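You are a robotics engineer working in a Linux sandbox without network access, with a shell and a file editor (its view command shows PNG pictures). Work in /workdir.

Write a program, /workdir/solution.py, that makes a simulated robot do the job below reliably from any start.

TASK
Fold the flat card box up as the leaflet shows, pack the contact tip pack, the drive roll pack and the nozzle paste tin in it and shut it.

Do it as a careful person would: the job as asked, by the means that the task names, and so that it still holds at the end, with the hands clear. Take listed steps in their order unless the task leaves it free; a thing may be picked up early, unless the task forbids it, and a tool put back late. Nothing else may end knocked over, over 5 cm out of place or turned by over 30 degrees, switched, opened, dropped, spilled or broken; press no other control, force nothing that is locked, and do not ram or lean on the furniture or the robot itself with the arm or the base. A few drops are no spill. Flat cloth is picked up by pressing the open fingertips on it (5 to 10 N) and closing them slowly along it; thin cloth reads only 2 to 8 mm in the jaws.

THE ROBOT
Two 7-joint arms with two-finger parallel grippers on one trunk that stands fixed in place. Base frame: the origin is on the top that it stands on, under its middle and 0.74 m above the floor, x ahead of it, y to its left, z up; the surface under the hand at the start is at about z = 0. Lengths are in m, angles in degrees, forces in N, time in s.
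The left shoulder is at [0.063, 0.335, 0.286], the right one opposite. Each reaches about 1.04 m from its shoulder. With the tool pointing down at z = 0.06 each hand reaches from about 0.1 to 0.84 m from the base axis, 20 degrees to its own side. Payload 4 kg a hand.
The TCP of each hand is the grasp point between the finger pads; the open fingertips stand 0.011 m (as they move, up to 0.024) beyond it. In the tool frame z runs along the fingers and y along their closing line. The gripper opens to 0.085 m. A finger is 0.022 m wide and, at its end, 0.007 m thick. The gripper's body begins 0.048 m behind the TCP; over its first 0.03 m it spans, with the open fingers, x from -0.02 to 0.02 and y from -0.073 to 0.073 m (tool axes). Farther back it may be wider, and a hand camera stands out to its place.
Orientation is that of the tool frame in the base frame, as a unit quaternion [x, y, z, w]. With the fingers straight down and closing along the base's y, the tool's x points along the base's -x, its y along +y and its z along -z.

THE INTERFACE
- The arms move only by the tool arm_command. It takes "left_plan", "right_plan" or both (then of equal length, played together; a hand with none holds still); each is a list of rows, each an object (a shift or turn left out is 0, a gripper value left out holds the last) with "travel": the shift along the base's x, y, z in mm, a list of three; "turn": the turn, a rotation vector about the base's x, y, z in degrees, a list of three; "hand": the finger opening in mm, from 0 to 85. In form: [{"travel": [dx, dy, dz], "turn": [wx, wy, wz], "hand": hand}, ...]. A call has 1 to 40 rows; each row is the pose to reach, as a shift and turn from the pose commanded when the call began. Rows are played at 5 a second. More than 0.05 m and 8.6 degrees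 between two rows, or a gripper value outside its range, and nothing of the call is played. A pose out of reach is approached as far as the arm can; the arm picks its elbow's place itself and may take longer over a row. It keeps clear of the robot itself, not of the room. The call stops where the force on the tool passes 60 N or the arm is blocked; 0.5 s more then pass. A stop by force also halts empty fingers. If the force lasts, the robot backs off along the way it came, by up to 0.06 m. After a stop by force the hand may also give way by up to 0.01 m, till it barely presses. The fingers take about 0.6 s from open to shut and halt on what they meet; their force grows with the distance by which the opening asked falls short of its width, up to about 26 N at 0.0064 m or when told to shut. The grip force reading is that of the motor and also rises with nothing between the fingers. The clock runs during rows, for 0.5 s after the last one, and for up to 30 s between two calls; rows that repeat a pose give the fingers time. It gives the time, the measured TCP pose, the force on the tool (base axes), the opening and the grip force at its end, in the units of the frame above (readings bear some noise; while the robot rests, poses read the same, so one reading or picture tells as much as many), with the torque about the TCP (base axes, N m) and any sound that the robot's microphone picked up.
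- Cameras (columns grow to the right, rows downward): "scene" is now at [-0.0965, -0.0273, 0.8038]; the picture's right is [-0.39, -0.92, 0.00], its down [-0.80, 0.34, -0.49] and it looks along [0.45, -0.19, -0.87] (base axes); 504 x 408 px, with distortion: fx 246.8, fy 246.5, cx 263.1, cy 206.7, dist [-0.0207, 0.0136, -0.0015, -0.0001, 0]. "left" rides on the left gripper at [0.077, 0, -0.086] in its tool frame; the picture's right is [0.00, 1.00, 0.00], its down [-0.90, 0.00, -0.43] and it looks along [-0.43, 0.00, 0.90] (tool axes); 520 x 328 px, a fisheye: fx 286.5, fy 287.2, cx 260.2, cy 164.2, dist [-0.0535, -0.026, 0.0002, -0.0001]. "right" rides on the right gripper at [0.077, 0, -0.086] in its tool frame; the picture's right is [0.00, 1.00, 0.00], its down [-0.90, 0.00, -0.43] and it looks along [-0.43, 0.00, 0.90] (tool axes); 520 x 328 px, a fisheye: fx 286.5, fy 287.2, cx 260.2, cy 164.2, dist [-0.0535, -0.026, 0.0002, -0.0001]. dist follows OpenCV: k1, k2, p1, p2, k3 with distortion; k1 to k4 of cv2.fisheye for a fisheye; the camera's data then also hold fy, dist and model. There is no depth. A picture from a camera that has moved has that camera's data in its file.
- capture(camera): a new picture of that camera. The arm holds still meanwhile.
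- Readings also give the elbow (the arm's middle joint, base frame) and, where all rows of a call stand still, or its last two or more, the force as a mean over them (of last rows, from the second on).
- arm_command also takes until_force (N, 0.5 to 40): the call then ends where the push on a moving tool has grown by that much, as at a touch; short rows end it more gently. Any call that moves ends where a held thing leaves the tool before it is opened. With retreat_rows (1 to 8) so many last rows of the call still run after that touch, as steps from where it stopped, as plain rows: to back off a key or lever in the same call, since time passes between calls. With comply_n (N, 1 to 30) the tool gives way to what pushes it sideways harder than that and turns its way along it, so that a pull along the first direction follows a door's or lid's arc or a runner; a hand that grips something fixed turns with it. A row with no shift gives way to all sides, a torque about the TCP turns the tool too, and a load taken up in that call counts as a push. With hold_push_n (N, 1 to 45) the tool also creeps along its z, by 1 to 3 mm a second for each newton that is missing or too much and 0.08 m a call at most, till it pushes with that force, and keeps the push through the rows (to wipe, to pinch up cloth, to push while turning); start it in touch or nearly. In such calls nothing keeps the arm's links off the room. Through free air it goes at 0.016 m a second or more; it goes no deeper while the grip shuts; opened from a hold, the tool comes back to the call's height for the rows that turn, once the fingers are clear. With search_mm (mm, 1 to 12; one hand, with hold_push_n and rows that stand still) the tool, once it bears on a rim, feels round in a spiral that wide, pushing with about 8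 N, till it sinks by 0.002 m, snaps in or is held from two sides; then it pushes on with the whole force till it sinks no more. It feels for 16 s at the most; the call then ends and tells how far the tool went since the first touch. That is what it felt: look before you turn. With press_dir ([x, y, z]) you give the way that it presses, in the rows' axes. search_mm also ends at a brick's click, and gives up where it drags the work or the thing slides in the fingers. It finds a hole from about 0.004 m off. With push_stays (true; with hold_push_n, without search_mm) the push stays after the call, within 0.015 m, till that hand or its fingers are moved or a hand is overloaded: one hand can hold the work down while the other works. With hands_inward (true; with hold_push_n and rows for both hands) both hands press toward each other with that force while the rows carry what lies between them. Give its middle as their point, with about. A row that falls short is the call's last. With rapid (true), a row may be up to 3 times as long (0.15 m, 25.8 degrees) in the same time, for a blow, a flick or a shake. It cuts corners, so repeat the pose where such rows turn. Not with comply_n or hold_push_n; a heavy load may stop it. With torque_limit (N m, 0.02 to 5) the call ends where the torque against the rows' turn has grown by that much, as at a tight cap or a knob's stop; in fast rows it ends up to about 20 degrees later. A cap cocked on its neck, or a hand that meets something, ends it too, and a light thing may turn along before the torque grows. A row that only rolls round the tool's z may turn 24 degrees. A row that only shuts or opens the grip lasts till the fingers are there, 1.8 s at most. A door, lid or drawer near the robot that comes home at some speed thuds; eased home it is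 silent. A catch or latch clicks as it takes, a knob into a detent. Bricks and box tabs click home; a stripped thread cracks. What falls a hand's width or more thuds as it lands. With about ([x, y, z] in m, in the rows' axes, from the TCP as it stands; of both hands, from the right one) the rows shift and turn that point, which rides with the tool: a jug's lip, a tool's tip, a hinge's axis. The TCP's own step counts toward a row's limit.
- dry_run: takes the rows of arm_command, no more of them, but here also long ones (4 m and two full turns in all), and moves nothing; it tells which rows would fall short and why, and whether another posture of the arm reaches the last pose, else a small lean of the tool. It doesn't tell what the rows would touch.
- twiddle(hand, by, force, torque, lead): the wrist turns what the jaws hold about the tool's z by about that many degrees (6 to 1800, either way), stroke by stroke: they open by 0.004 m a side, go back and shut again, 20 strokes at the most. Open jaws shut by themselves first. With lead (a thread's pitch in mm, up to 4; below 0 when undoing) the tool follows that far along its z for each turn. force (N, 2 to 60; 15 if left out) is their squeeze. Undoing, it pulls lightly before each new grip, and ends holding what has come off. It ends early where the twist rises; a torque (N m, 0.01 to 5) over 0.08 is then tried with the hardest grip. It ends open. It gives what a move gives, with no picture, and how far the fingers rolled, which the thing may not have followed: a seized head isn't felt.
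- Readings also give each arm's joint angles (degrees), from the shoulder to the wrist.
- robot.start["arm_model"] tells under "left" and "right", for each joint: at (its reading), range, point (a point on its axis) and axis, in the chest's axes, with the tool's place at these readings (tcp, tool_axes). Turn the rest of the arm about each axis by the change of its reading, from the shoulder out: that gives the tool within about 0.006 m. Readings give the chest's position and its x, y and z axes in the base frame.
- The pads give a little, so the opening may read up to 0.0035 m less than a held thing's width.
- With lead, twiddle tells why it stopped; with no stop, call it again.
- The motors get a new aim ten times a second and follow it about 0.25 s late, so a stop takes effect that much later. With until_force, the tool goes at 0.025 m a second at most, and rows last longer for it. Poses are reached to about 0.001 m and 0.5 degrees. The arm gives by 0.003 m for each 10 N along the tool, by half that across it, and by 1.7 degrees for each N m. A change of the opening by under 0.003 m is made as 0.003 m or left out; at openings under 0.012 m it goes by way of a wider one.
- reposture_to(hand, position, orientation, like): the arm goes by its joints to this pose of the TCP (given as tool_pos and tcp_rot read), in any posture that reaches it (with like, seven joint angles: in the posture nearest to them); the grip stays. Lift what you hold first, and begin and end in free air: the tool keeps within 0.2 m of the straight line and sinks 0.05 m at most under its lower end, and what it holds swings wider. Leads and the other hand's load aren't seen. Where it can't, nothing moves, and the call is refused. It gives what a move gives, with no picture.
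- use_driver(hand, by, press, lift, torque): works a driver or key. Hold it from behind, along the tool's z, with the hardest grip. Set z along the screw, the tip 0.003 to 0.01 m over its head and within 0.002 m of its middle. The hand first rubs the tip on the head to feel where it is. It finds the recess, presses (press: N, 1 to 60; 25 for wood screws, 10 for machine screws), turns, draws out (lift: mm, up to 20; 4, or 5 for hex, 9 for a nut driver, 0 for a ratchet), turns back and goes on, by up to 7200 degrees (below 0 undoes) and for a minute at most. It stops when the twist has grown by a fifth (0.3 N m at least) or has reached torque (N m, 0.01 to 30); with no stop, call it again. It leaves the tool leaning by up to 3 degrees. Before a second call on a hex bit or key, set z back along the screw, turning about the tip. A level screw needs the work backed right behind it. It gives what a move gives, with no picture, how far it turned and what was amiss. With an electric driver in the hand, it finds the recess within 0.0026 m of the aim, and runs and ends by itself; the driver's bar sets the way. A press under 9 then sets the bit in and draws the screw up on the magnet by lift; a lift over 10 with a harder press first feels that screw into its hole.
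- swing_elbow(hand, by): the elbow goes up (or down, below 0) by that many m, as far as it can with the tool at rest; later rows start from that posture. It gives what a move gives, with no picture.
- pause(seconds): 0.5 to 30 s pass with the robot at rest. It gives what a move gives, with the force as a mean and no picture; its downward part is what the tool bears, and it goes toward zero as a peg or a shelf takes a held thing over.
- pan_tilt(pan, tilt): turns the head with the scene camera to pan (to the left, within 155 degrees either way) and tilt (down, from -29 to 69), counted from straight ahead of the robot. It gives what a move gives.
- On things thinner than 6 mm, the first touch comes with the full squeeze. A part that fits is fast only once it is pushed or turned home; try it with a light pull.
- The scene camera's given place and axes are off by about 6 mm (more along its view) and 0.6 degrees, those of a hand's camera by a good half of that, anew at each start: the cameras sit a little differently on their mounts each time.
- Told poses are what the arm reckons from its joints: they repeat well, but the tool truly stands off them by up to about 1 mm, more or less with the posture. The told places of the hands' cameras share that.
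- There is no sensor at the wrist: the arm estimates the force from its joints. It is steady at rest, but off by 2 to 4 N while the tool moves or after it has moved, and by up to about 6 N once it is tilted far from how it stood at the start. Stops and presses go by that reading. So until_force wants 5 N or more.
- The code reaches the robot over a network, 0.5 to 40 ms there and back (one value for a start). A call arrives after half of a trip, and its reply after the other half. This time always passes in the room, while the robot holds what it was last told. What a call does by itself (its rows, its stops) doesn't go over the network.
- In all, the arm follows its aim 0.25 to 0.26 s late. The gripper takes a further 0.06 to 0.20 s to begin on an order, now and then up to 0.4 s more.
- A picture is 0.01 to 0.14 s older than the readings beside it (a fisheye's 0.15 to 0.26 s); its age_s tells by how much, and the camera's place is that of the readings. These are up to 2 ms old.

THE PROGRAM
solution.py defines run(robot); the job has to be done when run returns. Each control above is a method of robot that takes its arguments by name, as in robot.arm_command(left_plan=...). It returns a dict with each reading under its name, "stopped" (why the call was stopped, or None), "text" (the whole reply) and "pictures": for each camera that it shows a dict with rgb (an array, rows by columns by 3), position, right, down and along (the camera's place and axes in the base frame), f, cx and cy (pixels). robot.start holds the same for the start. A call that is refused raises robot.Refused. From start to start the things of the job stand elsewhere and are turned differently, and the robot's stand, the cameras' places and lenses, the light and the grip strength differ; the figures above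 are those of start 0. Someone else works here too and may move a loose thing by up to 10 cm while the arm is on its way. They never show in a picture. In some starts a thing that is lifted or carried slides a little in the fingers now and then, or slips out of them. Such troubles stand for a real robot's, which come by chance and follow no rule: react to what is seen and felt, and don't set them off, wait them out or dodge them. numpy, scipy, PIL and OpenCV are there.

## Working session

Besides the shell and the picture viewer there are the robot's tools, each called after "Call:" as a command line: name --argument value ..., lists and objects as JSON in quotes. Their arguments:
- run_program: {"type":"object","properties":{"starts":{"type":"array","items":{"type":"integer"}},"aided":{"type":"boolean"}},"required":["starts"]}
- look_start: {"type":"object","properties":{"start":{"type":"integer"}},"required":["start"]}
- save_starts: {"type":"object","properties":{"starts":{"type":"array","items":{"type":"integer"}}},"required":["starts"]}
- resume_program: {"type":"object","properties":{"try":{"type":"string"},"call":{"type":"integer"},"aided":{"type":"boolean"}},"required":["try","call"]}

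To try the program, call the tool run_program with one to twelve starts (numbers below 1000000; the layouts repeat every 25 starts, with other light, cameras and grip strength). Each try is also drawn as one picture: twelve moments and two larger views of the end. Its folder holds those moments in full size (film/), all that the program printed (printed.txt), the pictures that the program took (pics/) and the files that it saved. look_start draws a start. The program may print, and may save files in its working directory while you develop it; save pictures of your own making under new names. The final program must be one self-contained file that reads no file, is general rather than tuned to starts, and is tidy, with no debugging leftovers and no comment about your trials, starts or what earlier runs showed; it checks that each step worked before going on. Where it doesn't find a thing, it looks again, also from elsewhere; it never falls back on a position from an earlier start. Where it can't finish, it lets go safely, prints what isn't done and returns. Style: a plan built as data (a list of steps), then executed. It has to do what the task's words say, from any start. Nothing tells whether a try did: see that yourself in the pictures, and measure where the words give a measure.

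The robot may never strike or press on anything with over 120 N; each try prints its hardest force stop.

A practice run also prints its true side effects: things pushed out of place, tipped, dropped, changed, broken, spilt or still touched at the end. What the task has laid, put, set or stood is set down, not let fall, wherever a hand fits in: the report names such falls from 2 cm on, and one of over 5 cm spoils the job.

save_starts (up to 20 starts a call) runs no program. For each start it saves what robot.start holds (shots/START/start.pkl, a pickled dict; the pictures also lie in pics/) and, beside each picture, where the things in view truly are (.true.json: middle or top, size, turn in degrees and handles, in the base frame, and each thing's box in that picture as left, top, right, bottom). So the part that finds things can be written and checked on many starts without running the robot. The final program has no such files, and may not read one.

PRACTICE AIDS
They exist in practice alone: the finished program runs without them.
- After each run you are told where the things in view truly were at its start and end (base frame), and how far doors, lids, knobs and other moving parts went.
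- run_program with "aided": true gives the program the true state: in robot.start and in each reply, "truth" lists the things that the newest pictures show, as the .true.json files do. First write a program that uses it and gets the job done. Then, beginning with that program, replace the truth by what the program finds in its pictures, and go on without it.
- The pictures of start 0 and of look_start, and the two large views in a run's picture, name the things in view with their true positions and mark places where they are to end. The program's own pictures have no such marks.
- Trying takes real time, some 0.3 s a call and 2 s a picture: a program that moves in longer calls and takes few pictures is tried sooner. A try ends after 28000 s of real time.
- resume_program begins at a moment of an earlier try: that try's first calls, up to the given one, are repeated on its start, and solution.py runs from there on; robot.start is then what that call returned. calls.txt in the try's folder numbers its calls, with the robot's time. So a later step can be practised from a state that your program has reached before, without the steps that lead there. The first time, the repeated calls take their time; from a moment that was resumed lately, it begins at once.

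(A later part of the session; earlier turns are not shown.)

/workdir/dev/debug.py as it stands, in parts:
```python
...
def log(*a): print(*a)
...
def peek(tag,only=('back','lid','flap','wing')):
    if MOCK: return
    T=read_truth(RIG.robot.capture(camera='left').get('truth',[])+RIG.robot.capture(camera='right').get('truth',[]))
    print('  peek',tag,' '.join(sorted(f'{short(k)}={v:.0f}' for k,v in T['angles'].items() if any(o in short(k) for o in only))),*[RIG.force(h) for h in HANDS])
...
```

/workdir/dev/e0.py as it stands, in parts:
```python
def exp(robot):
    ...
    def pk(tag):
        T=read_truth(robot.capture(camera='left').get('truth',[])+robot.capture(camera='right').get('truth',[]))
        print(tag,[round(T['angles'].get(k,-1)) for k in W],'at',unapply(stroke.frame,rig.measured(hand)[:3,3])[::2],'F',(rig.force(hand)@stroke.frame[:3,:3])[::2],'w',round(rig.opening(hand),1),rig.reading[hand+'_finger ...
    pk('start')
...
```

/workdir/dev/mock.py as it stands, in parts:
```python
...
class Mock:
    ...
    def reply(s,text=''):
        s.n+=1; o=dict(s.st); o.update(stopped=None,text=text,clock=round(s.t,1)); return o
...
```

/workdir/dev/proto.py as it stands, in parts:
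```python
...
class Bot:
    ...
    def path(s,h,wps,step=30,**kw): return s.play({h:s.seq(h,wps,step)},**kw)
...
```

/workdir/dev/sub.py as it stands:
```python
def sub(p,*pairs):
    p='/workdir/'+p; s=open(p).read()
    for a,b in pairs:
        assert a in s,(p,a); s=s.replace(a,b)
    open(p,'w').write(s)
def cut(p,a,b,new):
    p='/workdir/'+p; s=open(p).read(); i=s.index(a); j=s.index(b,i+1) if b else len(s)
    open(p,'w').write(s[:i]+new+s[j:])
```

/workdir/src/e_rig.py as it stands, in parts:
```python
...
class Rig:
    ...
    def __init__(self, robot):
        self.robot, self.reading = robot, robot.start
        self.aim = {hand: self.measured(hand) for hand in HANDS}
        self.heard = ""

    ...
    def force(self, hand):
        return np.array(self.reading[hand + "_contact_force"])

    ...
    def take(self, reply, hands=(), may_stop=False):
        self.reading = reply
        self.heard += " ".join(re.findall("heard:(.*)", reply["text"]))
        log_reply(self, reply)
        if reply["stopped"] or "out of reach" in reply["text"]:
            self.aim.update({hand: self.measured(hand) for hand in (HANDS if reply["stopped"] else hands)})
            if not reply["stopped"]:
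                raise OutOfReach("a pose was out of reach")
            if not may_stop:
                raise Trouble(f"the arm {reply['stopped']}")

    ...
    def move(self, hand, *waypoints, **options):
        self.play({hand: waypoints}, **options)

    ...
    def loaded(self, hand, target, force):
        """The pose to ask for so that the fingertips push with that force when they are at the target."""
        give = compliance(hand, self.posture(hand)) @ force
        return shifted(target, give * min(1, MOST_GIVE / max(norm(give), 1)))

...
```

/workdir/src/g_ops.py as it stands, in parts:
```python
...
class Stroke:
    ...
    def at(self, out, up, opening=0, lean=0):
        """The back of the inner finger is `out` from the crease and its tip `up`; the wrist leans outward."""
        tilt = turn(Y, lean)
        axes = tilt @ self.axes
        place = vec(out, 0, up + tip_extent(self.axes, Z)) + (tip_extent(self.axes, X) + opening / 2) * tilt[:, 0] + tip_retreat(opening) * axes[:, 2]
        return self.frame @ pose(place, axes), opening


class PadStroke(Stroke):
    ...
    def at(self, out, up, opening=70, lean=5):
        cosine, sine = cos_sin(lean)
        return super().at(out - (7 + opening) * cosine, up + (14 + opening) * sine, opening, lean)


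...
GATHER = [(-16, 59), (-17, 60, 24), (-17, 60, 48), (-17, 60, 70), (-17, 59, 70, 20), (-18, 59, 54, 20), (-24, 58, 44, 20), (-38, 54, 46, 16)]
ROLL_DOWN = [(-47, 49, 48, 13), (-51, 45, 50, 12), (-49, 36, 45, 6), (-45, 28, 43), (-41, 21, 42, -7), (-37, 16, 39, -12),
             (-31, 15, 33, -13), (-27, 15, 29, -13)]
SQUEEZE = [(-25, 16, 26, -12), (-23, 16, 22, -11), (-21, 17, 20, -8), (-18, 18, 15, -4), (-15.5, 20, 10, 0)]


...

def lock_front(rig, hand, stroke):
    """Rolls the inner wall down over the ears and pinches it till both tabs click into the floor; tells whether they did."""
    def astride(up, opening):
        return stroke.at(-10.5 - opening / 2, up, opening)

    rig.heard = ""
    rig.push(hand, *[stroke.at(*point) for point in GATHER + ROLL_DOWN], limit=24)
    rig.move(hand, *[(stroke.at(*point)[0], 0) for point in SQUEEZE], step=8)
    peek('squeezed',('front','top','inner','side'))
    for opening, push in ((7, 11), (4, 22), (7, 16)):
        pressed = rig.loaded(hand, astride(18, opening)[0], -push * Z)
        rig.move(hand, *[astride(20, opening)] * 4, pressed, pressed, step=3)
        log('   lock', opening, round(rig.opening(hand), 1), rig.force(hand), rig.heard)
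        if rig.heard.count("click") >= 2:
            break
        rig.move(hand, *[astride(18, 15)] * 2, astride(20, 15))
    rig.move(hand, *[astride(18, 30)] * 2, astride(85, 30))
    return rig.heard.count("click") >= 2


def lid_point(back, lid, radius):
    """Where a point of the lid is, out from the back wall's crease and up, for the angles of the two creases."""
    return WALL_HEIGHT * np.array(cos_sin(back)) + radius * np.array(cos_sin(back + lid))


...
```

```bash
cd /workdir; tail -60 /tmp/mock/1.txt | cut -c1-200; cat dev/mock.py
```

```text
   tip up 0 off 0.0 table 0.0 top force 0.0
  look 49 t596 1x1 m0.98 sd1.0 err [0.  0.1] 0.0 flap 29(30) c42
   overfold [0. 0. 0.] [0. 0. 0.]
FAULT fold bend the lid's flap up as a handle
  look 50 t613 1x1 m0.98 sd0.9 err [-0.1  0. ] -0.0 flap 28(30) c42
Once more: bend the lid's flap up as a handle
choice bend the lid's flap up as a handle 0.74 left [ 25. 332.   3.] [ 0.2  0.  -1. ] hold [ 25.  170.    7.8] [-0.3  0.3 -0.9]
  look 51 t626 1x1 m0.97 sd1.0 err [-0.  -0.1] 0.0
   overfold [0. 0. 0.] [-0.  0.  0.]
  look 52 t643 1x1 m0.97 sd1.2 err [-0.2 -0. ] -0.0 flap 50(49) c21
Done: bend the lid's flap up as a handle 643.0 cpu 58
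slide left 0.92 [-22. 110.] -9 pinch
  look 53 t650 1x1 m0.97 sd1.1 err [0.  0.1] 0.0
  look 54 t657 1x1 m0.97 sd1.1 err [-0.   0.2] -0.0
choice fold the back wall up and lay the lid back 0.65 left [ 25. 332.   3.] [ 0.  0. -1.] hold [25.   0.   7.8] [-0.3  0.3 -0.9]
  look 55 t666 1x1 m0.98 sd1.0 err [0.  0.4] -0.0
  look 56 t686 1x1 m0.98 sd1.0 err [0.2 0.3] -0.0 back 6(6) c50 lid 9(9) c53 flap 42(42) c25
Done: fold the back wall up and lay the lid back 685.9 cpu 63
choice fold the lid's flap 0.5 right [-25. 332.   3.] [-0.2  0.  -1. ] hold [-25.  170.    7.8] [ 0.3  0.3 -0.9]
  look 57 t702 1x1 m0.97 sd0.9 err [0.  0.2] -0.0
   overfold [0. 0. 0.] [0. 0. 0.]
  look 58 t719 1x1 m0.98 sd1.0 err [0.1 0.2] 0.0 flap 67(67) c0?
   inspect flap
  look 59 t725 1x1 m0.99 sd1.0 err [0.  0.1] 0.0 flap 68(67) c33
Done: fold the lid's flap 725.3 cpu 67
choice fold the lid's left wing 0.48 right [-141.  220.    3.] [ 0.  -0.2 -1. ] hold [  0.  220.   10.1] [-0.5 -0.5 -0.8]
  look 60 t737 1x1 m0.98 sd0.9 err [0.2 0.2] 0.1
   tip up 0 off 0.0 table 0.0 top force 0.0
FAULT item contact tip pack
  look 61 t755 1x1 m0.98 sd1.0 err [0.1 0.2] 0.1 Lwing 30(30) c45
   overfold [0. 0. 0.] [0. 0. 0.]
  look 62 t772 1x1 m0.98 sd1.0 err [-0.1  0.2] 0.0 Lwing 89(92) c14
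Done: fold the lid's left wing 771.9 cpu 70
slide left 0.92 [-44.  88.] -108 pinch
  look 63 t789 1x1 m0.97 sd1.1 err [0.  0.2] 0.0
  look 64 t798 1x1 m0.98 sd1.1 err [0.1 0.3] -0.0
slide left 0.92 [-93.3  13.1] -71 pinch
  look 65 t804 1x1 m0.98 sd1.0 err [0.  0.2] -0.1
  look 66 t811 1x1 m0.97 sd1.3 err [-0.1  0.3] -0.2
choice fold the lid's right wing 0.76 left [141. 200.   3.] [ 0.   0.2 -1. ] hold [-25.  200.    7.8] [ 0.4 -0.  -0.9]
  look 67 t823 1x1 m0.97 sd1.0 err [-0.2  0.2] -0.1
   tip up 0 off 0.0 table 0.0 top force 0.0
  look 68 t841 1x1 m0.97 sd1.1 err [-0.2  0.2] -0.1 Rwing 31(30) c20
   overfold [0. 0. 0.] [-0.  0.  0.]
  look 69 t858 1x1 m0.98 sd1.1 err [-0.1  0. ] -0.0 Rwing 89(93) c10
Done: fold the lid's right wing 858.0 cpu 77
Setback: the hands cannot get into place to pack the contact tip pack
Setback: the hands cannot get into place to pack the contact tip pack
Setback: the hands cannot get into place to pack the contact tip pack
Setback: the hands cannot get into place to pack the contact tip pack
Setback: the hands cannot get into place to pack the contact tip pack
Setback: the hands cannot get into place to pack the contact tip pack
Setback: the hands cannot get into place to pack the contact tip pack
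Setback: the hands cannot get into place to pack the contact tip pack
Setback: the hands cannot get into place to pack the contact tip pack
Not done: pack the contact tip pack
Not done: pack the drive roll pack
Not done: pack the nozzle paste tin
Not done: shut the lid and tuck it in
mock ok 674 calls 872 s; cpu 86 inside 0
"""Kinematic stand-in for the robot with a crude renderer. usage: mock.py START [fault ...]"""
import sys, os, pickle, json, numpy as np, time, cv2, types
from scipy.spatial.transform import Rotation as Rot
M=types.ModuleType('sol'); sys.modules['sol']=M; G=M.__dict__; exec(compile(open(os.environ.get('SOL','/workdir/solution.py')).read(),'solution.py','exec'),G)
N=int(sys.argv[1]); FAULTS=dict((f.split('=')[0],f.split('=')[1]) for f in sys.argv[2:]); os.makedirs('/tmp/mock',exist_ok=True)
G['MOCK']='/tmp/mock/states_'+sys.argv[1]; open(G['MOCK']+'.pkl','wb')
globals().update({k:v for k,v in G.items() if not k.startswith('__') and k not in('print','run')})
BL=eval(open('/workdir/dev/leaflets.txt').read()); rng=np.random.default_rng(N+int(FAULTS.get('seed',0)))
W=Scene(); HELD={}; FLAGS=set()
for f in ('scene','left','right'):
  for t in json.load(open(f'/workdir/shots/{N}/pics/000_{f}.true.json'))['things']:
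    if 'centre' not in t: continue
    fr=flat_pose(t['centre'][0]*1000,t['centre'][1]*1000,t.get('yaw',0))
    if t['name']=='flat card box': W.box=fr
    elif t['name']=='leaflet': W.leaflet=fr
    elif t['name'] in ITEMS: W.items[t['name']]=fr
if N in BL: W.leaflet=flat_pose(*BL[N])
if abs(yaw_of(W.box))<120: W.bench=flat_pose(0,0,-45)@flat_pose(304,105,0); W.bench_half=vec(594,353)
else: W.bench=flat_pose(0,0,90)@flat_pose(150*(W.box[1,3]>100),52,0); W.bench_half=vec(550+150*(W.box[1,3]>100),353)
for n in ITEMS:
    while n not in W.items:
        p=apply(W.box,vec(rng.uniform(-200,200),rng.uniform(-450,-250),0))
        if W.distance(p[None]+9*Z)[0]>60 and W.inset(p)>60: W.items[n]=flat_pose(*p[:2],rng.uniform(0,180))
COL=dict(zip(ITEMS,[(30,70,200),(30,150,60),(220,50,50)]))
def render(pic,st):
    v=View.__new__(View); v.lens=pic; v.told=pose(1000*np.array(pic['position']),np.column_stack([pic[k] for k in('right','down','along')])); v.camera=Camera(0); v.trim=pic['err']; eye=v.frame[:3,3]
    h,w=pic['rgb'].shape[:2]; im=np.full((2*h,2*w,3),170,np.uint8); polys=[]
    def paint(P,c):
        P=np.vstack([np.linspace(a,b,int(norm(b-a)/12)+1,endpoint=False) for a,b in zip(P,np.roll(P,-1,0))]); L=unapply(v.frame,P); r=np.hypot(L[:,0],L[:,1]); a=np.arctan2(r,L[:,2])
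        if a.min()>1.01 and len(P)<60: return
        a=np.minimum(a,1.01); L=np.column_stack([L[:,:2]/r[:,None]*np.sin(a)[:,None],np.cos(a)])*500
        cv2.fillPoly(im,[((v.project(apply(v.frame,L))*2+.5)*16).astype(np.int32)],tuple(map(float,c)),shift=4)
    def prism(F,O,z0,z1,c):
        lo,hi=[apply(F,O*vec(1,1,0)+z*Z) for z in(z0,z1)]; mid=(lo.mean(0)+hi.mean(0))/2
        for P in [lo,hi]+[np.array([lo[k-1],lo[k],hi[k],hi[k-1]]) for k in range(len(O))]:
            n=unit(np.cross(P[1]-P[0],P[2]-P[0])); n*=np.sign(n@(P.mean(0)-mid))
            if n@(eye-P[0])>0: polys.append((norm(P.mean(0)-eye)+1000*(P[:,2].max()<3.5),P,np.array(c)*(.62+.3*n[2]+.08*n[0])))
    sq=np.array([(-1,-1,0),(1,-1,0),(1,1,0),(-1,1,0)],float); hx,hy=W.bench_half
    paint(apply(W.bench,np.array([(-hx,hy,0),(hx,hy,0),(hx,hy,300),(-hx,hy,300)])),(70,70,70))
    for x in np.linspace(-hx,hx,9)[:-1]:
        for y in np.linspace(-hy,hy,5)[:-1]:
            c=apply(W.bench,vec(x+hx/8,y+hy/4,0))
            if unit(c-eye)@v.frame[:3,2]>.1: paint(apply(W.bench,sq*vec(hx/8+.5,hy/4+.5,0)+vec(x+hx/8,y+hy/4,0)),(112,128,142))
    F=panel_frames(W.angles)
    for n,p in PANELS.items(): prism(W.box@F[n],p.outline,0,3,(205,176,133))
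    for n,f in W.items.items():
        it=ITEMS[n]; prism(f,item_points(it,0,0) if it.round else sq*it.size/2,it.bright_from,it.size[2],COL[n])
    polys.append((norm(apply(W.leaflet,120*Z)-eye),apply(W.leaflet,LEAFLET_FACE),(205,200,188)))
    for _,P,c in sorted(polys,key=lambda p:-p[0]): paint(P,c)
    im=cv2.resize(im,(w,h),interpolation=cv2.INTER_AREA); v.light=im[...,0]
    for hd in HANDS:
        k=np.r_[:10] if hd==pic['cam'] else np.r_[:len(BALL_RADII)]; im[v.covered(v.ball_rims(body_balls(hd,np.array(st[hd+'_joint angles']),st[hd+'_gripper_width']*1000)[k],BALL_RADII[k]-3))]=60
    im[v.covered(v.ball_rims(TRUNK_BALLS[:,:3],TRUNK_BALLS[:,3]))]=50
    return im
TNAME={v:k for k,v in G.get('TN',{}).items()}
def truth():
    T=[dict(name=n,centre=f[:3,3]/1000,yaw=yaw_of(f),tilt=0) for n,f in [('flat card box',W.box),*W.items.items()]]
    return T+[dict(name='flat card box '+TNAME[k],centre=[0,0,0],now=W.angles.get(k,0)) for k in TNAME]
def shove(fr,others):
    for _ in range(200):
        new=shifted(fr,turn(Z,rng.uniform(0,360))@vec(rng.uniform(50,100),0,0))
        if others(new): return new
    return fr
class Mock:
    class Refused(Exception): pass
    def __init__(s,n):
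        s.start=pickle.load(open(f'/workdir/shots/{n}/start.pkl','rb')); s.st={k:v for k,v in s.start.items()}; s.n=0; s.t=0; s.pt=s.start['head pan, tilt']; s.moves=0
        s.err={c:small_move(rng.normal(size=6)*np.repeat((4,.4) if c=='scene' else (2,.2),3)) for c in('scene',*HANDS)}
    def reply(s,text=''):
        s.n+=1; o=dict(s.st); o.update(stopped=None,text=text,clock=round(s.t,1)); return o
    def tip(s,h):
        R=Rot.from_quat(s.st[h+'_tcp_rot']).as_matrix(); return pose(np.array(s.st[h+'_tool_pos'])*1000+24*R[:,2],R)
    def put(s,h,p,R,like=None):
        T=pose(np.array(p)*1000+24*R[:,2],R); q=nearest_posture(h,T,np.array(like if like is not None else s.st[h+'_joint angles']))
        m=np.minimum(q-JOINT_LOW,JOINT_HIGH-q).min()
        if m<2 or inverse(h,T)[2]<2: print('REACH',s.n+1,h,np.round(p,3),round(m),file=sys.stderr)
        s.st[h+'_tool_pos']=list(p); s.st[h+'_tcp_rot']=Rot.from_matrix(R).as_quat().tolist(); s.st[h+'_joint angles']=q
        if h in HELD: W.items[HELD[h][0]]=T@HELD[h][1]
    def drop(s,h):
        n=HELD.pop(h)[0]; f=W.items[n]; W.items[n]=pose([*f[:2,3],3*(W.box_distance(f[None,:3,3]*vec(1,1,0)+4*Z)[0]<2)],turn(Z,yaw_of(f))); s.st[h+'_finger_force']=0
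    def hand(s,h,w):
        if w==0 and h not in HELD and 'fold' not in FLAGS and s.st[h+'_gripper_width']>.045:
            for n,f in W.items.items():
                if norm(f[:3,3]-s.tip(h)[:3,3])<20: HELD[h]=(n,np.linalg.inv(s.tip(h))@f); s.st[h+'_finger_force']=26
        if w>0 and h in HELD: s.drop(h)
        s.st[h+'_gripper_width']=(ITEMS[HELD[h][0]].size[1] if h in HELD else w or 2.9*('flap' in FLAGS and s.tip(h)[2,3]>15))/1000
    def arm_command(s,**k):
        for h in HANDS:
            rows=k.get(h+'_plan')
            if not rows: continue
            p=np.array(s.st[h+'_tool_pos']); R=Rot.from_quat(s.st[h+'_tcp_rot']).as_matrix(); last=np.zeros(3); assert len(rows)<=40
            for i,r in enumerate(rows):
                t=np.array(r.get('travel',[0,0,0])); assert np.linalg.norm(t-last)<=50.01; last=t; assert 0<=r.get('hand',0)<=85
                if i%3==0 or i==len(rows)-1: s.put(h,p+t/1000,Rot.from_rotvec(np.radians(r.get('turn',[0,0,0]))).as_matrix()@R)
                if 'hand' in r: s.hand(h,r['hand'])
            s.t+=.5+.2*len(rows)
        return s.reply('heard: click, click' if 'click' in FLAGS and any(r.get('hand')==7 for h in HANDS for r in k.get(h+'_plan',[])) else '')
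    def reposture_to(s,hand,position,orientation,like=None):
        s.t+=1+np.abs(np.array(like)-s.st[hand+'_joint angles']).max()/30; s.put(hand,position,Rot.from_quat(orientation).as_matrix(),like)
        if hand in HELD and rng.random()<float(FAULTS.get('slip',0)): print('FAULT slip',HELD[hand][0]); s.drop(hand); s.st[hand+'_gripper_width']=0
        if rng.random()<float(FAULTS.get('box',0)):
            inside={n:np.linalg.inv(W.box)@f for n,f in W.items.items() if np.abs(unapply(W.box,f[:3,3])).max()<80}; V=replace(W,items={n:f for n,f in W.items.items() if n not in inside})
            W.box=shove(W.box,lambda b:V.distance(apply(b,card_points(W.angles)),card=True).min()>5 and W.inset(apply(b,FOOTING)).min()>20); W.items.update({n:W.box@f for n,f in inside.items()}); print('FAULT box')
        for n,f in W.items.items():
            if rng.random()<float(FAULTS.get('item',0)) and W.box_distance(f[None,:3,3])[0]>10 and f[2,3]<1:
                V=replace(W,items={k:x for k,x in W.items.items() if k!=n}); W.items[n]=shove(f,lambda g:min(V.distance(g[None,:3,3]+9*Z)[0],V.box_distance(g[None,:3,3])[0],V.inset(g[:3,3]))>50); print('FAULT item',n)
        return s.reply()
    def pause(s,seconds): assert .5<=seconds<=30; s.t+=seconds; return s.reply()
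    def pan_tilt(s,pan,tilt): assert abs(pan)<=155 and -29<=tilt<=69; s.pt=(pan,tilt); return s.reply()
    def capture(s,camera):
        pic=dict(s.start['pictures'][camera],cam=camera,err=s.err[camera])
        if camera=='scene':
            R=turn(Z,s.pt[0])@turn(Y,s.pt[1]); F=pose(vec(-160,0,800)+turn(Z,s.pt[0])@vec(69,0,4),R@np.column_stack([-Y,-Z,X]))
        else: a=unit(LENS_AXIS); F=s.tip(camera)@pose(LENS_PLACE,np.column_stack([Y,np.cross(a,Y),a]))
        pic.update(position=F[:3,3]/1000,right=F[:3,0],down=F[:3,1],along=F[:3,2]); pic['rgb']=render(pic,s.st); s.n+=1
        if 'dump' in FAULTS: cv2.imwrite(f'/tmp/mock/pic_{s.n}_{camera}.png',pic['rgb'][...,::-1])
        return dict(pictures={camera:pic},truth=truth(),text='',stopped=None)
Rig.bear=lambda s,h,t,f,l: s.move(h,s.loaded(h,t,f)) or t
def set_ajar(s,cell,work,creases,*a,old=Fold.set_ajar): W.crease=creases[-1]; old(s,cell,work,creases,*a)
Fold.set_ajar=set_ajar
def tip_up(*a,old=G['tip_up']): old(*a); W.angles[W.crease]=rng.uniform(0,15) if rng.random()<float(FAULTS.get('fold',0)) else 30+10*(W.crease=='inner')
G['tip_up']=tip_up
def hook(cls):
    act=cls.act
    def new(s,cell,work,hold):
        e=apart(cell.scene.box,W.box); fail=rng.random()<float(FAULTS.get('fold',0)) or e[0]>8
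        if e[0]>4 or e[1]>2: print('BAD BOX',np.round(e,1))
        FLAGS.update(['fold']+['flap']*(cls is CreaseBack and not fail)+['click']*(cls is RollFront and not fail))
        try: act(s,cell,work,hold)
        finally: FLAGS.clear()
        if fail: return print('FAULT fold',s)
        W.angles.update({k:v+rng.uniform(-1,2) for k,v in s.result.items()}); W.box=W.box@flat_pose(*rng.normal(0,1.5,2),rng.normal(0,.5))
    cls.act=new
for c in Fold.__subclasses__(): hook(c)
for name,sd in(('slide_by_wall',2),('drag_flat',10)):
    def new(rig,hand,grip,start,goal,old=G[name],sd=sd):
        FLAGS.add('fold'); old(rig,hand,grip,start,goal); FLAGS.clear(); b=goal@flat_pose(*rng.normal(0,sd,2),rng.normal(0,sd/4))
        for n,f in W.items.items():
            if np.abs(unapply(W.box,f[:3,3])).max()<80: W.items[n]=b@np.linalg.inv(W.box)@f
        W.box=b
    G[name]=new
if __name__=='__main__':
    m=Mock(N); t=time.time(); G['run'](m)
    print('mock ok',m.n,'calls',round(m.t),'s; cpu',round(time.time()-t),'inside',sum(np.abs(unapply(W.box,f[:3,3])).max()<70 for f in W.items.values()))
```

```bash
cd /workdir; python3 - <<'EOF'
import sys; sys.path.insert(0,'dev')
from sub import *
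sub('src/g_ops.py',
('''ROLL_DOWN = [(-47, 49, 48, 13), (-51, 45, 50, 12), (-49, 36, 45, 6), (-45, 28, 43), (-41, 21, 42, -7), (-37, 16, 39, -12),
             (-31, 15, 33, -13), (-27, 15, 29, -13)]
SQUEEZE = [(-25, 16, 26, -12), (-23, 16, 22, -11), (-21, 17, 20, -8), (-18, 18, 15, -4), (-15.5, 20, 10, 0)]
''','''CATCH = [(-30, 135, 80, 26), (-30, 135, 80, 26), (-34, 76, 80, 26), (-52, 81, 78, 26), (-66, 77, 70, 24), (-53, 61, 52, 19)]
ROLL_DOWN = [(-47, 49, 48, 13), (-51, 45, 50, 12), (-49, 36, 45, 6), (-45, 28, 43), (-41, 21, 42, -7), (-38, 13, 40, -13),
             (-36, 7, 37, -13), (-34, 5.5, 35, -13)]
SQUEEZE = [(-31, 5.5, 32, -12), (-27, 5.5, 26, -10), (-23, 6, 21, -7), (-19, 6.5, 15, -4), (-15.5, 7.5, 10, 0), (-15.5, 9, 10, 0)]
'''))
cut('src/g_ops.py','def lock_front','def lid_point','''def lock_front(rig, hand, stroke, approach):
    """Rolls the inner wall down over the ears and pinches it by its foot till both tabs click into the floor."""
    def astride(up, opening=10):
        return stroke.at(-10.5 - opening / 2, up, opening)

    rig.push(hand, *[stroke.at(*point) for point in approach + ROLL_DOWN], limit=24)
    rig.move(hand, *[(stroke.at(*point)[0], 0) for point in SQUEEZE], step=8)
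    peek('squeezed',('front','top','inner','side'))
    for opening, push in ((7, 11), (4, 22), (7, 16)) * 2:
        if rig.opening(hand) < 10.5:
            pressed = rig.loaded(hand, astride(9, opening)[0], -push * Z)
            rig.move(hand, *[astride(11, opening)] * 4, pressed, pressed, step=3)
        log('   lock', opening, round(rig.opening(hand), 1), rig.force(hand), rig.clicks)
        if rig.clicks >= 2:
            break
        loose = astride(7, min(max(rig.opening(hand) + 1, 15), 40))
        rig.move(hand, *[loose] * 4, *[(astride(7)[0], 0)] * 3, (astride(11)[0], 0), step=3)
    rig.move(hand, *[astride(10, 30)] * 2, astride(85, 30))


''')
sub('src/e_rig.py',('self.heard = ""','self.clicks = 0'),
('''self.heard += " ".join(re.findall("heard:(.*)", reply["text"]))''','''self.clicks += " ".join(re.findall("heard:(.*)", reply["text"])).count("click")'''))
sub('dev/e0.py',('rig.heard','rig.clicks'))
EOF
cat dev/sub.py; cat dev/load.py dev/t_look.py dev/t_item.py; grep -h "heard" runs/07[5-9]*/log.txt | sed 's/.*heard/heard/' | sort | uniq -c
```

```text
def sub(p,*pairs):
    p='/workdir/'+p; s=open(p).read()
    for a,b in pairs:
        assert a in s,(p,a); s=s.replace(a,b)
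    open(p,'w').write(s)
def cut(p,a,b,new):
    p='/workdir/'+p; s=open(p).read(); i=s.index(a); j=s.index(b,i+1) if b else len(s)
    open(p,'w').write(s[:i]+new+s[j:])
import sys,types,glob,pickle,json,time,numpy as np,cv2
sys.path.insert(0,'/workdir/dev')
M=types.ModuleType('sol'); sys.modules['sol']=M
for f in sorted(glob.glob('/workdir/src/*.py'))+['/workdir/dev/debug.py']: exec(compile(open(f).read(),f,'exec'),M.__dict__)
M.MOCK='/tmp/x'
globals().update({k:v for k,v in M.__dict__.items() if not k.startswith('__')})
def records(d):
    out=[]
    with open(d+'/looks.pkl','rb') as f:
        while True:
            try: r=pickle.load(f)
            except Exception: return out
            r['pic']['rgb']=cv2.imdecode(r['pic']['rgb'],1); out.append(r)
class FakeRobot:
    def __init__(s,reading): s.start=reading
def bodies(reading):
    rig=Rig(FakeRobot(reading)); return np.vstack([rig.body(h) for h in HANDS]+[TRUNK_BALLS[:,:3]]),np.r_[BALL_RADII,BALL_RADII,TRUNK_BALLS[:,3]]+3
def draw(im,view,pts,col,r=1):
    k=im.shape[0]/view.light.shape[0]
    for u,v in view.project(pts):
        if u>-900: cv2.circle(im,(int(round((u+.5)*k-.5)),int(round((v+.5)*k-.5))),r,col,-1)
def tile(ims,n,path='/workdir/pics/v.png'):
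    h=max(i.shape[0] for i in ims); w=max(i.shape[1] for i in ims); S=np.zeros((h*((len(ims)+n-1)//n),w*n,3),np.uint8)
    for k,i in enumerate(ims): S[h*(k//n):h*(k//n)+i.shape[0],w*(k%n):w*(k%n)+i.shape[1]]=i
    cv2.imwrite(path,S[...,::-1])
def states(p):
    out=[]
    with open(p,'rb') as f:
        while True:
            try: out.append(pickle.load(f))
            except Exception: return out
def plan_view(sc,boxes=(),dots=None,k=.4):
    im=np.full((int(1700*k),int(1500*k),3),255,np.uint8); P=lambda p:np.column_stack([(p[:,0]+600)*k,(850-p[:,1])*k]).astype(np.int32)
    sq=np.array([(-1,-1,0),(1,-1,0),(1,1,0),(-1,1,0)],float)
    cv2.fillPoly(im,[P(apply(sc.bench,sq*[*sc.bench_half,0]))],(200,215,235)); cv2.fillPoly(im,[P(apply(sc.leaflet,sq*[210,96.5,0]))],(220,220,160))
    if dots is not None:
        for p in P(dots): cv2.circle(im,tuple(map(int,p)),1,(0,150,0),-1)
    for p in [vec(0,0,0),*SHOULDER.values()]: cv2.circle(im,tuple(map(int,P(p[None])[0])),int(54*k),(90,90,90),-1)
    for n,f in sc.items.items(): cv2.fillPoly(im,[P(apply(f,sq*ITEMS[n].size/2))],(200,0,200))
    for i,b in enumerate([sc.box,*boxes]):
        F=panel_frames(sc.angles)
        for n,p in PANELS.items(): cv2.polylines(im,[P(apply(b@F[n],p.outline))],True,(160,90,0) if i==0 else (255,0,0),1)
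    return im
# replay looks: dev/t_look.py DIR n [n..]   (n = look number; 5 head pictures = afresh)
import sys,copy
from load import *
class R0:
    def __init__(s,r): s.start=r
def setup(R,n):
    rs=[r for r in R if r['n']==n]; r=copy.deepcopy(rs[-1]); sc=Scene(); sc.__dict__.update(r['scene']); rig=Rig(R0(r['reading'])); e=Eyes(rig,sc); e.__dict__.update(r['eyes']); e.tracker.spread=r['spread']
    for k,c in r['cams'].items(): e.tracker.cameras[k].__dict__.update(c)
    views=[]; M.FRESH.clear()
    for q in rs:
        rig.reading=q['reading']; rig.aim={h:rig.measured(h) for h in HANDS}; rig.call=lambda *a,**k:dict(pictures={q['cam']:q['pic']},truth=q['truth']); views.append(e.picture(q['cam']))
    return e,views,rs
def replay(R,n):
    e,views,rs=setup(R,n); M.LOOK[0]=n; t=time.time()
    try:
        if len(rs)>=5: e.panorama=views[-5:]; e.place_box_afresh()
        else: e.look=lambda *a:views; e.check_items=lambda v:0; e.watch_box(HANDS)
    except Trouble as x: print('   TROUBLE',n,x,'best',round(e.tracker.match,2))
    return e,views,time.time()-t
if __name__=='__main__':
    R=records(sys.argv[1])
    for n in sys.argv[2:]: print('  cpu %.1f'%replay(R,int(n))[2])
import sys; sys.argv=sys.argv[:1]
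exec(open('/workdir/dev/t_start.py').read()); M.log=lambda *a:None
cases=[]
for d in ['runs/068_start%d'%k for k in(2,3,5,9,16,21)]+['runs/067_start%d'%k for k in(0,1,4)]:
    R=records(d); sc=Scene(); E=Replay(None,sc); E.pan=R[:5]; M.TRUTH.update(angles={},items={}); E.survey()
    for r in R[5:9]: E.group=[r]; E.panorama.append(E.watch_box([])[0])
    E.sharpen(); T=read_truth(sum([r['truth'] for r in R[:12]],[]))['items']
    for n in T: cases+=[('head',n,E.panorama[:5],sc,T[n]),('both',n,E.panorama,sc,T[n])]
    for r in R:
        if r['kind'][0]=='item' and r['kind'][1] in read_truth(r['truth'])['items']: cases.append(('close',r['kind'][1],[E.mk(r)],sc,read_truth(r['truth'])['items'][r['kind'][1]]))
src=open('/workdir/src/f1_view.py').read(); src=src[src.index('def find_item'):]
i=src.index('    evidence = ['); j=src.index('    inside =')
for tag,code in dict(
 plain="ev=lambda m,c:2.*m-1",
 blur="ev=lambda m,c:ndimage.gaussian_filter(2.*m-1,1.2)",
 blur2="ev=lambda m,c:ndimage.gaussian_filter(2.*m-1,2)",
 closeblur="ev=lambda m,c:ndimage.gaussian_filter(2.*ndimage.binary_closing(m,iterations=2)-1,1.5)",
 closeerode="ev=lambda m,c:ndimage.gaussian_filter(2.*ndimage.binary_erosion(ndimage.binary_closing(m,iterations=2))-1,1.2)",
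 ).items():
    G=dict(M.__dict__); exec(code,G); exec(src[:i]+"    evidence = [ev(~(views[k].table | views[k].card) | colours[k], colours[k]) * ~blind[k] for k in near]\n"+src[j:],G); out={}
    for kind,n,V,sc,t in cases:
        f=G['find_item'](V,sc,n,bench_points(sc,8,14)); out.setdefault((kind,n[:3]),[]).append((np.nan,np.nan) if f is None else (apart(f,t)[0],0 if ITEMS[n].round else abs((yaw_of(f)-yaw_of(t)+90)%180-90)))
    print(tag.ljust(10),*[f"{k[0][0]}{k[1][0]} {np.nanmedian(np.array(v)[:,0]):.1f}/{np.nanmax(np.array(v)[:,0]):.0f}/{np.nanmax(np.array(v)[:,1]):.0f}d/{np.isnan(v)[:,0].sum()}m |" for k,v in sorted(out.items())])
     20 heard: click, click
```

```bash
cd /workdir; cat src/d_plan.py
```

```text
# ---------------------------------------------------------------- choosing postures and routes

@dataclass
class Way:
    """One way for a hand to do something: the poses that it passes, in the frame of the thing."""
    poses: np.ndarray
    opening: float = 0
    cost: float = 0
    detail: dict = field(default_factory=dict)
    hand: str = None
    joints: np.ndarray = None
    merit: float = -9

    @property
    def toll(self):
        return self.cost + 0.15 * self.detail.get("failures", 0)


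def rate(hand, ways, frame, scene):
    """Those of the ways that the hand can take, best first, each with its posture and merit."""
    poses = frame @ np.array([way.poses for way in ways])
    opening = np.array([way.opening for way in ways], float)[:, None]
    span = norm(poses[..., :3, 3] - WRIST_TO_TIP * poses[..., :3, 2] - SHOULDER[hand])
    kept = np.flatnonzero((span.min(1) > 255) & (span.max(1) < 722))
    if not len(kept):
        return []
    room = (scene.distance(hand_balls(poses[kept], opening[kept])) - HAND_BALLS[:, 3]).min((1, 2))
    tips = poses[kept][..., :3, 3]
    room = np.minimum(room, np.where(tips[..., 2] < 2 * CARD, scene.inset(tips) - 10, np.inf).min(1))
    kept, room = kept[room > 6], room[room > 6]
    if not len(kept):
        return []
    joints, elbow, spare = inverse(hand, poses[kept])
    for k in range(1, joints.shape[1]):
        flipped = np.abs(joints[:, k, :, 0, 4] - joints[:, k - 1, :, 0, 4]) > 90
        joints[:, k] = np.where(flipped[..., None, None], joints[:, k, :, ::-1], joints[:, k])
    margin = (np.minimum(joints - JOINT_LOW, JOINT_HIGH - joints) * vec(1, 1, 1, 3, 1, 1, 1)).min((1, 4))
    jump = np.abs(np.diff(joints[..., :5], axis=1, prepend=joints[:, :1, ..., :5])).max((1, 4))
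    jump = np.maximum(jump, np.abs(np.diff(joints[..., 6], axis=1, prepend=joints[:, :1, ..., 6])).max(1) - 90)
    arm_room = (scene.distance(arm_balls(hand, poses[kept][:, :, None], elbow)) - ARM_RADIUS).min((1, 3))
    slack = np.minimum(np.minimum(margin / 25, (75 - jump) / 30), arm_room[..., None] / 40)
    slack = np.minimum(slack, np.minimum(np.minimum(room / 22, spare.min(1) / 45), 1)[:, None, None])
    twist = np.abs(joints[..., 4]).max(1)
    merit = np.where(slack > 0.28, slack - np.abs(SWIVELS)[:, None] / 250 - twist / 900, -9).reshape(len(kept), -1)
    joints = joints.reshape(joints.shape[:2] + (-1, 7))
    rated = [replace(ways[index], hand=hand, joints=joints[k, :, merit[k].argmax()], merit=merit[k].max() - ways[index].toll)
             for k, index in enumerate(kept) if merit[k].max() > -9]
    return sorted(rated, key=lambda way: -way.merit)


def best_single(ways, frame, scene, hands=HANDS):
    rated = [way for hand in hands for way in rate(hand, ways, frame, scene)[:1]]
    return max(rated, key=lambda way: way.merit, default=None)


@dataclass
class Choice:
    work: Way = None
    hold: Way = None
    merit: float = -9

    def shun(self):
        """Makes these ways dearer, so that another try tends to go differently."""
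        for way in filter(None, (self.work, self.hold)):
            way.detail["failures"] = way.detail.get("failures", 0) + 1


def best_pair(works, holds, frame, scene):
    """The best working way and holding way that are in line and leave room for each other."""
    best = Choice()
    holds = list(compress(holds, scene.inset(apply(frame, np.array([way.poses[1][:3, 3] for way in holds]))) > 40))
    for hand in HANDS if holds else ():
        workers = rate(hand, works, frame, scene)[:12]
        holders = rate(OTHER[hand], holds, frame, scene) if workers and workers[0].merit > best.merit else []
        if not holders:
            continue
        waiting, held = [body_balls(OTHER[hand], np.array([way.joints[k] for way in holders]), 0) for k in (0, -1)]
        spots, merits = np.array([way.poses[1][:3, 3] for way in holders]), np.array([way.merit for way in holders])
        for work in workers:
            aside = np.abs(unapply(work.detail["frame"], spots)[:, 1]) if "frame" in work.detail else 0 * merits
            fit = np.flatnonzero((aside < 16) & (merits + 0.1 > best.merit))[:120]
            if work.merit > best.merit and len(fit):
                bodies = body_balls(hand, work.joints, work.opening)
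                gap = np.minimum(body_gap(bodies, held[fit]).min(0), body_gap(bodies[:1], waiting[fit])[0])
                merit = np.minimum(np.minimum(work.merit, merits[fit] + 0.1), gap / 30) + 0.05 * (merits[fit] - 1)
                merit[gap < 9] = -9
                if merit.max() > best.merit:
                    best = Choice(work, holders[fit[merit.argmax()]], merit.max())
    return best


GOOD, FAIR = 0.42, 0.08
FOOTING = np.array([(-45, -40, 0), (45, -40, 0), (-45, 50, 0), (45, 50, 0), (0, 95, 0)], float)


@dataclass
class Job:
    """A piece of work on the box: its ways, the holds that go with it and the shapes that the box takes."""
    works: list
    holds: list
    states: list
    footing: np.ndarray = field(default_factory=lambda: FOOTING)
    hands: tuple = HANDS
    moves_with_box: bool = True

    @cached_property
    def card(self):
        return np.unique(np.vstack([card_points(angles, 20) for angles in self.states]).round(), axis=0)

    def choose(self, box, scene):
        raised = self.card[self.card[:, 2] > CARD]
        if scene.distance(apply(box, raised)).min() < 5 or scene.inset(apply(box, self.footing)).min() < 0:
            return Choice()
        if self.holds:
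            return best_pair(self.works, self.holds, box, scene)
        work = best_single(self.works, box, scene, self.hands)
        return Choice(work, None, work.merit) if work else Choice()


def find_slide(start, goal, grips, scene):
    """The best way to slide the box straight from one place to another by one of the grips, if there is one."""
    distance, angle = apart(start, goal)
    frames = np.array([between(start, goal, share) for share in np.linspace(0, 1, int(distance / 12 + angle / 3) + 2)])
    room = scene.distance(placed(frames, card_points(scene.angles)), card=True)
    inset = scene.inset(placed(frames, FOOTING)).min(1)
    if (room < np.minimum(room[0] - 2, 5)).any() or inset.min() < min(inset[0] - 2, 8):
        return None
    keys = [between(start, goal, share) for share in np.linspace(0, 1, int(angle / 30 + distance / 120) + 3)]
    ways = [replace(grip, poses=np.array([keys[0] @ grip.poses[0]] + [key @ grip.poses[1] for key in keys]
                                         + [keys[-1] @ grip.poses[0]]), detail={"grip": grip.poses[1], "goal": goal})
            for grip in grips]
    best = best_single(ways, np.eye(4), scene)
    return best if best and best.merit > FAIR else None


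class Stations:
    """The places before the trunk to which the box could be slid, on a grid of x, y and yaw around where it lies."""
    PITCH = 15
    # A rough hand: x, distance behind the tip and radius of its balls; the last is the wrist.
    BALLS = np.array([(0, 30, 16), (0, 110, 52), (66, 150, 42), (0, WRIST_TO_TIP, 54)])

    def __init__(self, scene, grips, turning):
        self.scene, self.grips = scene, grips
        self.corner = shifted(scene.bench, -scene.bench[:3, :2] @ (scene.bench_half + 90))
        cells = np.mgrid[tuple(slice(0, size, self.PITCH) for size in (*(2 * scene.bench_half + 180), 380))]
        self.field = scene.distance(apply(self.corner, np.moveaxis(cells, 0, -1)), card=True)
        steps = np.arange(-550, 551, 22)
        frames = grid_frames(scene.box, steps, steps, np.arange(0, 360 if turning else 1, 9))
        self.shape, self.frames = frames.shape[:3], frames.reshape(-1, 4, 4)
        self.start = np.ravel_multi_index((len(steps) // 2, len(steps) // 2, 0), self.shape)

        inset = scene.inset(placed(self.frames, FOOTING)).min(1)
        nodes = np.flatnonzero((inset >= min(inset[self.start] - 1, 10)) & (self.frames[:, 0, 3] >= min(scene.box[0, 3] - 20, 100)))
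        room = self.room(nodes, card_points(scene.angles, 30))
        away = norm(np.array(np.unravel_index(nodes, self.shape)[:2]).T - len(steps) // 2)
        free = room >= np.minimum(room[nodes == self.start][0] - 1 + 3 * np.maximum(away - 2, 0), 6)
        nodes, room = nodes[free], room[free]
        movable = np.max([self.promise(hand, grips, nodes) for hand in HANDS], 0) > 0.25
        toll = np.full(len(self.frames), np.inf)
        toll[nodes[movable]] = 1 + np.clip((30 - room[movable]) / 10, 0, 3)
        self.effort = np.full(len(self.frames), np.inf)
        self.effort[self.start] = 0
        for _ in range(90):
            nearest = ndimage.minimum_filter(self.effort.reshape(self.shape), 3, mode=("nearest", "nearest", "wrap"))
            self.effort = np.minimum(self.effort, nearest.ravel() + toll)

    def gaps(self, points):
        cells = np.moveaxis(unapply(self.corner, points), -1, 0) / self.PITCH
        return ndimage.map_coordinates(self.field, cells, order=1, mode="nearest")

    def room(self, nodes, points):
        return np.concatenate([self.gaps(placed(self.frames[part], points)).min(1)
                               for part in np.array_split(nodes, len(nodes) // 2000 + 1)])

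    def promise(self, hand, ways, nodes):
        """A quick guess at the merit of the hand's best way at each of the nodes."""
        best = np.zeros(len(nodes))
        for index in np.random.default_rng(0).permutation(len(ways))[:14]:
            way = ways[index]
            balls = placed(way.poses[1::2], np.column_stack([self.BALLS[:, 0], 0 * self.BALLS[:, 0], -self.BALLS[:, 1]]))
            span = norm(placed(self.frames[nodes], balls[:, -1]) - SHOULDER[hand])
            merit = np.minimum(np.minimum(span.min(1) - 250, 735 - span.max(1)) / 45, 1) - way.cost
            better = np.flatnonzero(merit > best)
            room = self.gaps(placed(self.frames[nodes[better]], balls.reshape(-1, 3))) - np.tile(self.BALLS[:, 2], len(balls))
            best[better] = np.maximum(best[better], np.minimum(merit[better], room.min(1) / 22))
        return best

    def prospect(self, job, nodes):
        """The same for a whole job."""
        merit = np.zeros(len(nodes))
        able = np.flatnonzero(self.scene.inset(placed(self.frames[nodes], np.vstack([FOOTING, job.footing]))).min(1) > 8)
        able = able[self.room(nodes[able], job.card[job.card[:, 2] > CARD][::7]) > 8]
        for hand in job.hands:
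            work = self.promise(hand, job.works, nodes[able])
            fit, work = able[work > 0], work[work > 0]
            hold = self.promise(OTHER[hand], job.holds, nodes[fit]) if job.holds else 1
            merit[fit] = np.maximum(merit[fit], np.minimum(work, hold + 0.15))
        return np.minimum(merit, 0.8)

    def slides(self, node):
        """Straight slides that lead to the node, if there are any."""
        path, moves = [node], np.array(list(product((0, -1, 1), repeat=3)))
        while path[-1] != self.start:
            around = np.ravel_multi_index((np.unravel_index(path[-1], self.shape) + moves).T, self.shape, ("clip", "clip", "wrap"))
            path.append(around[self.effort[around].argmin()])
        slides, done = [], len(path) - 1
        while done > 0:
            for ahead in np.unique(np.linspace(0, done - 1, 8).astype(int)):
                slide = find_slide(self.frames[path[done]], self.frames[path[ahead]], self.grips, self.scene)
                if slide:
                    break
            else:
                return None
            slides, done = slides + [slide], ahead
        return slides

    def find(self, jobs, later, least, margin):
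        """Slides to a place with that margin round the walls, where one of the jobs has more than the least merit."""
        nodes, card = np.flatnonzero(np.isfinite(self.effort)), card_points(self.scene.angles, 30)
        room = self.room(nodes, np.vstack([card[card[:, 2] > CARD], 60 * Z]))
        prospects = np.array([self.prospect(job, nodes) for job in jobs])
        kept = (prospects.max(0) > 0.2) & (room > margin)
        if not kept.any():
            return None
        nodes, prospects = nodes[kept], prospects[:, kept]
        rank = (prospects.max(0) + prospects.sum(0) + 0.5 * sum(self.prospect(job, nodes) for job in later)
                + np.minimum(room[kept], 45) / 80 - self.effort[nodes] / 40)
        cells, best = np.array(np.unravel_index(nodes, self.shape)).T, None
        for attempt in range(70):
            k = rank.argmax()
            merit = max(jobs[j].choose(self.frames[nodes[k]], self.scene).merit for j in np.argsort(-prospects[:, k])[:2])
            slides = self.slides(nodes[k]) if merit > least else None
            if slides:
                best, least = slides, merit + 0.05
            if best and (least > GOOD + 0.15 or (least > GOOD and attempt > 20)):
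                break
            rank -= 0.5 * (np.abs(cells - cells[k]).max(1) <= 1) + 0.1 * (np.abs(cells - cells[k]).max(1) <= 3)
            rank[k] = -np.inf
        return best


class Router:
    """Finds joint-space routes for one arm through free air."""
    WEIGHTS = vec(1, 1, 1, 1, .5, .6, .3)
    rng = np.random.default_rng(0)

    def __init__(self, hand, scene, opening, other_body, caution):
        self.hand, self.scene, self.opening, self.other_body, self.caution = hand, scene, opening, other_body, caution

    def room(self, joints):
        balls = body_balls(self.hand, joints, self.opening)
        gaps = np.minimum(self.scene.distance(balls), balls[..., 2])
        if self.scene.box is not None:
            low = balls[..., 2] < 330
            gaps[low] = np.minimum(gaps[low], self.scene.box_distance(balls[low]))
        own = norm(balls[:, :-12, None] - balls[:, None, -4:]).min(-1) - ARM_RADIUS
        gaps[:, :-12] = np.minimum(gaps[:, :-12], own)
        return np.minimum((gaps - BALL_RADII).min(-1), body_gap(balls, self.other_body[None])[:, 0] - self.caution)

    def advance(self, first, last):
        """The postures on the way while there is ample room, or as much as at an end of the route that is near."""
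        samples = np.linspace(first, last, int(np.abs(last - first).max() / 2.5) + 2)
        wanted = np.min([least + 0.8 * np.abs(samples - end).max(-1) for end, least in self.ends], 0)
        free = self.room(samples) >= np.minimum(wanted, 30)
        return samples if free.all() else samples[:max(free.argmin() - 1, 1)]

    def clear(self, first, last):
        return np.array_equal(self.advance(first, last)[-1], last)

    def guess(self, near, toward):
        """A posture to try: one that lifts the hand from near where it is, or any between the two, roughly."""
        if self.rng.random() < 0.5:
            guess = near + self.rng.random(7) * (toward - near) + self.rng.normal(0, 30, 7)
        else:
            joints = near + self.rng.uniform(0, 0.7) * (self.rng.random() < 0.5) * (toward - near)
            target = shifted(forward(self.hand, joints)[0], self.rng.normal(0, 60, 3) + self.rng.uniform(30, 260) * Z)
            guess = nearest_posture(self.hand, target @ pose(np.zeros(3), turn(self.rng.normal(size=3), self.rng.uniform(0, 25))), joints)
        return np.clip(guess, JOINT_LOW + 8, JOINT_HIGH - 8)

    def route(self, start, goal, attempts):
        """Grows a tree of routes from either end till they meet."""
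        self.ends = list(zip((start, goal), self.room(np.array([start, goal])) - 3))
        if body_gap(body_balls(self.hand, goal[None], self.opening), self.other_body[None]).min() < 3:
            return None
        if self.clear(start, goal):
            return [start, goal]
        trees = ([[start]], [[goal]])
        for attempt in range(attempts):
            mine, theirs = trees[attempt % 2], trees[1 - attempt % 2]
            aim, branches = self.guess(mine[self.rng.integers(len(mine))][-1], theirs[0][0]), []
            for tree in (mine, theirs):
                branch = tree[norm((np.array([branch[-1] for branch in tree]) - aim) * self.WEIGHTS).argmin()]
                way = self.advance(branch[-1], aim)
                if len(way) < 2:
                    break
                aim = way[-1]
                tree.append(branch + [aim])
                branches.append(tree[-1])
            if len(branches) == 2 and np.array_equal(branches[0][-1], aim):
                return self.shortened((branches[0] + branches[1][-2::-1])[::1 - 2 * (attempt % 2)])
        return None

    def shortened(self, route):
        for _ in range(40):
            first, last = np.sort(self.rng.uniform(0, len(route) - 1, 2))
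            a, b = [route[int(at)] + at % 1 * (route[int(at) + 1] - route[int(at)]) for at in (first, last)]
            if int(first) < int(last) and self.clear(a, b):
                route = route[:int(first) + 1] + [a, b] + route[int(last) + 1:]
        kept, at = route[:1], 0
        while at < len(route) - 1:
            at = next(k for k in range(len(route) - 1, at, -1) if k == at + 1 or self.clear(route[at], route[k]))
            kept.append(route[at])
        return kept

    def strides(self, route):
        """The route in strides so short that the tool keeps near the straight line of each."""
        stops = []
        for a, b in zip(route, route[1:]):
            tips = forward(self.hand, np.linspace(a, b, 9))[0][:, :3, 3]
            bow = rod_distance(tips, tips[0], tips[-1] + 1e-3, 0).max()
            if bow > 90 or tips[:, 2].min() < tips[[0, -1], 2].min() - 25 or np.abs(b - a).max() > 120:
                stops += self.strides([a, (a + b) / 2, b])
            else:
                stops.append(b)
        return stops
```

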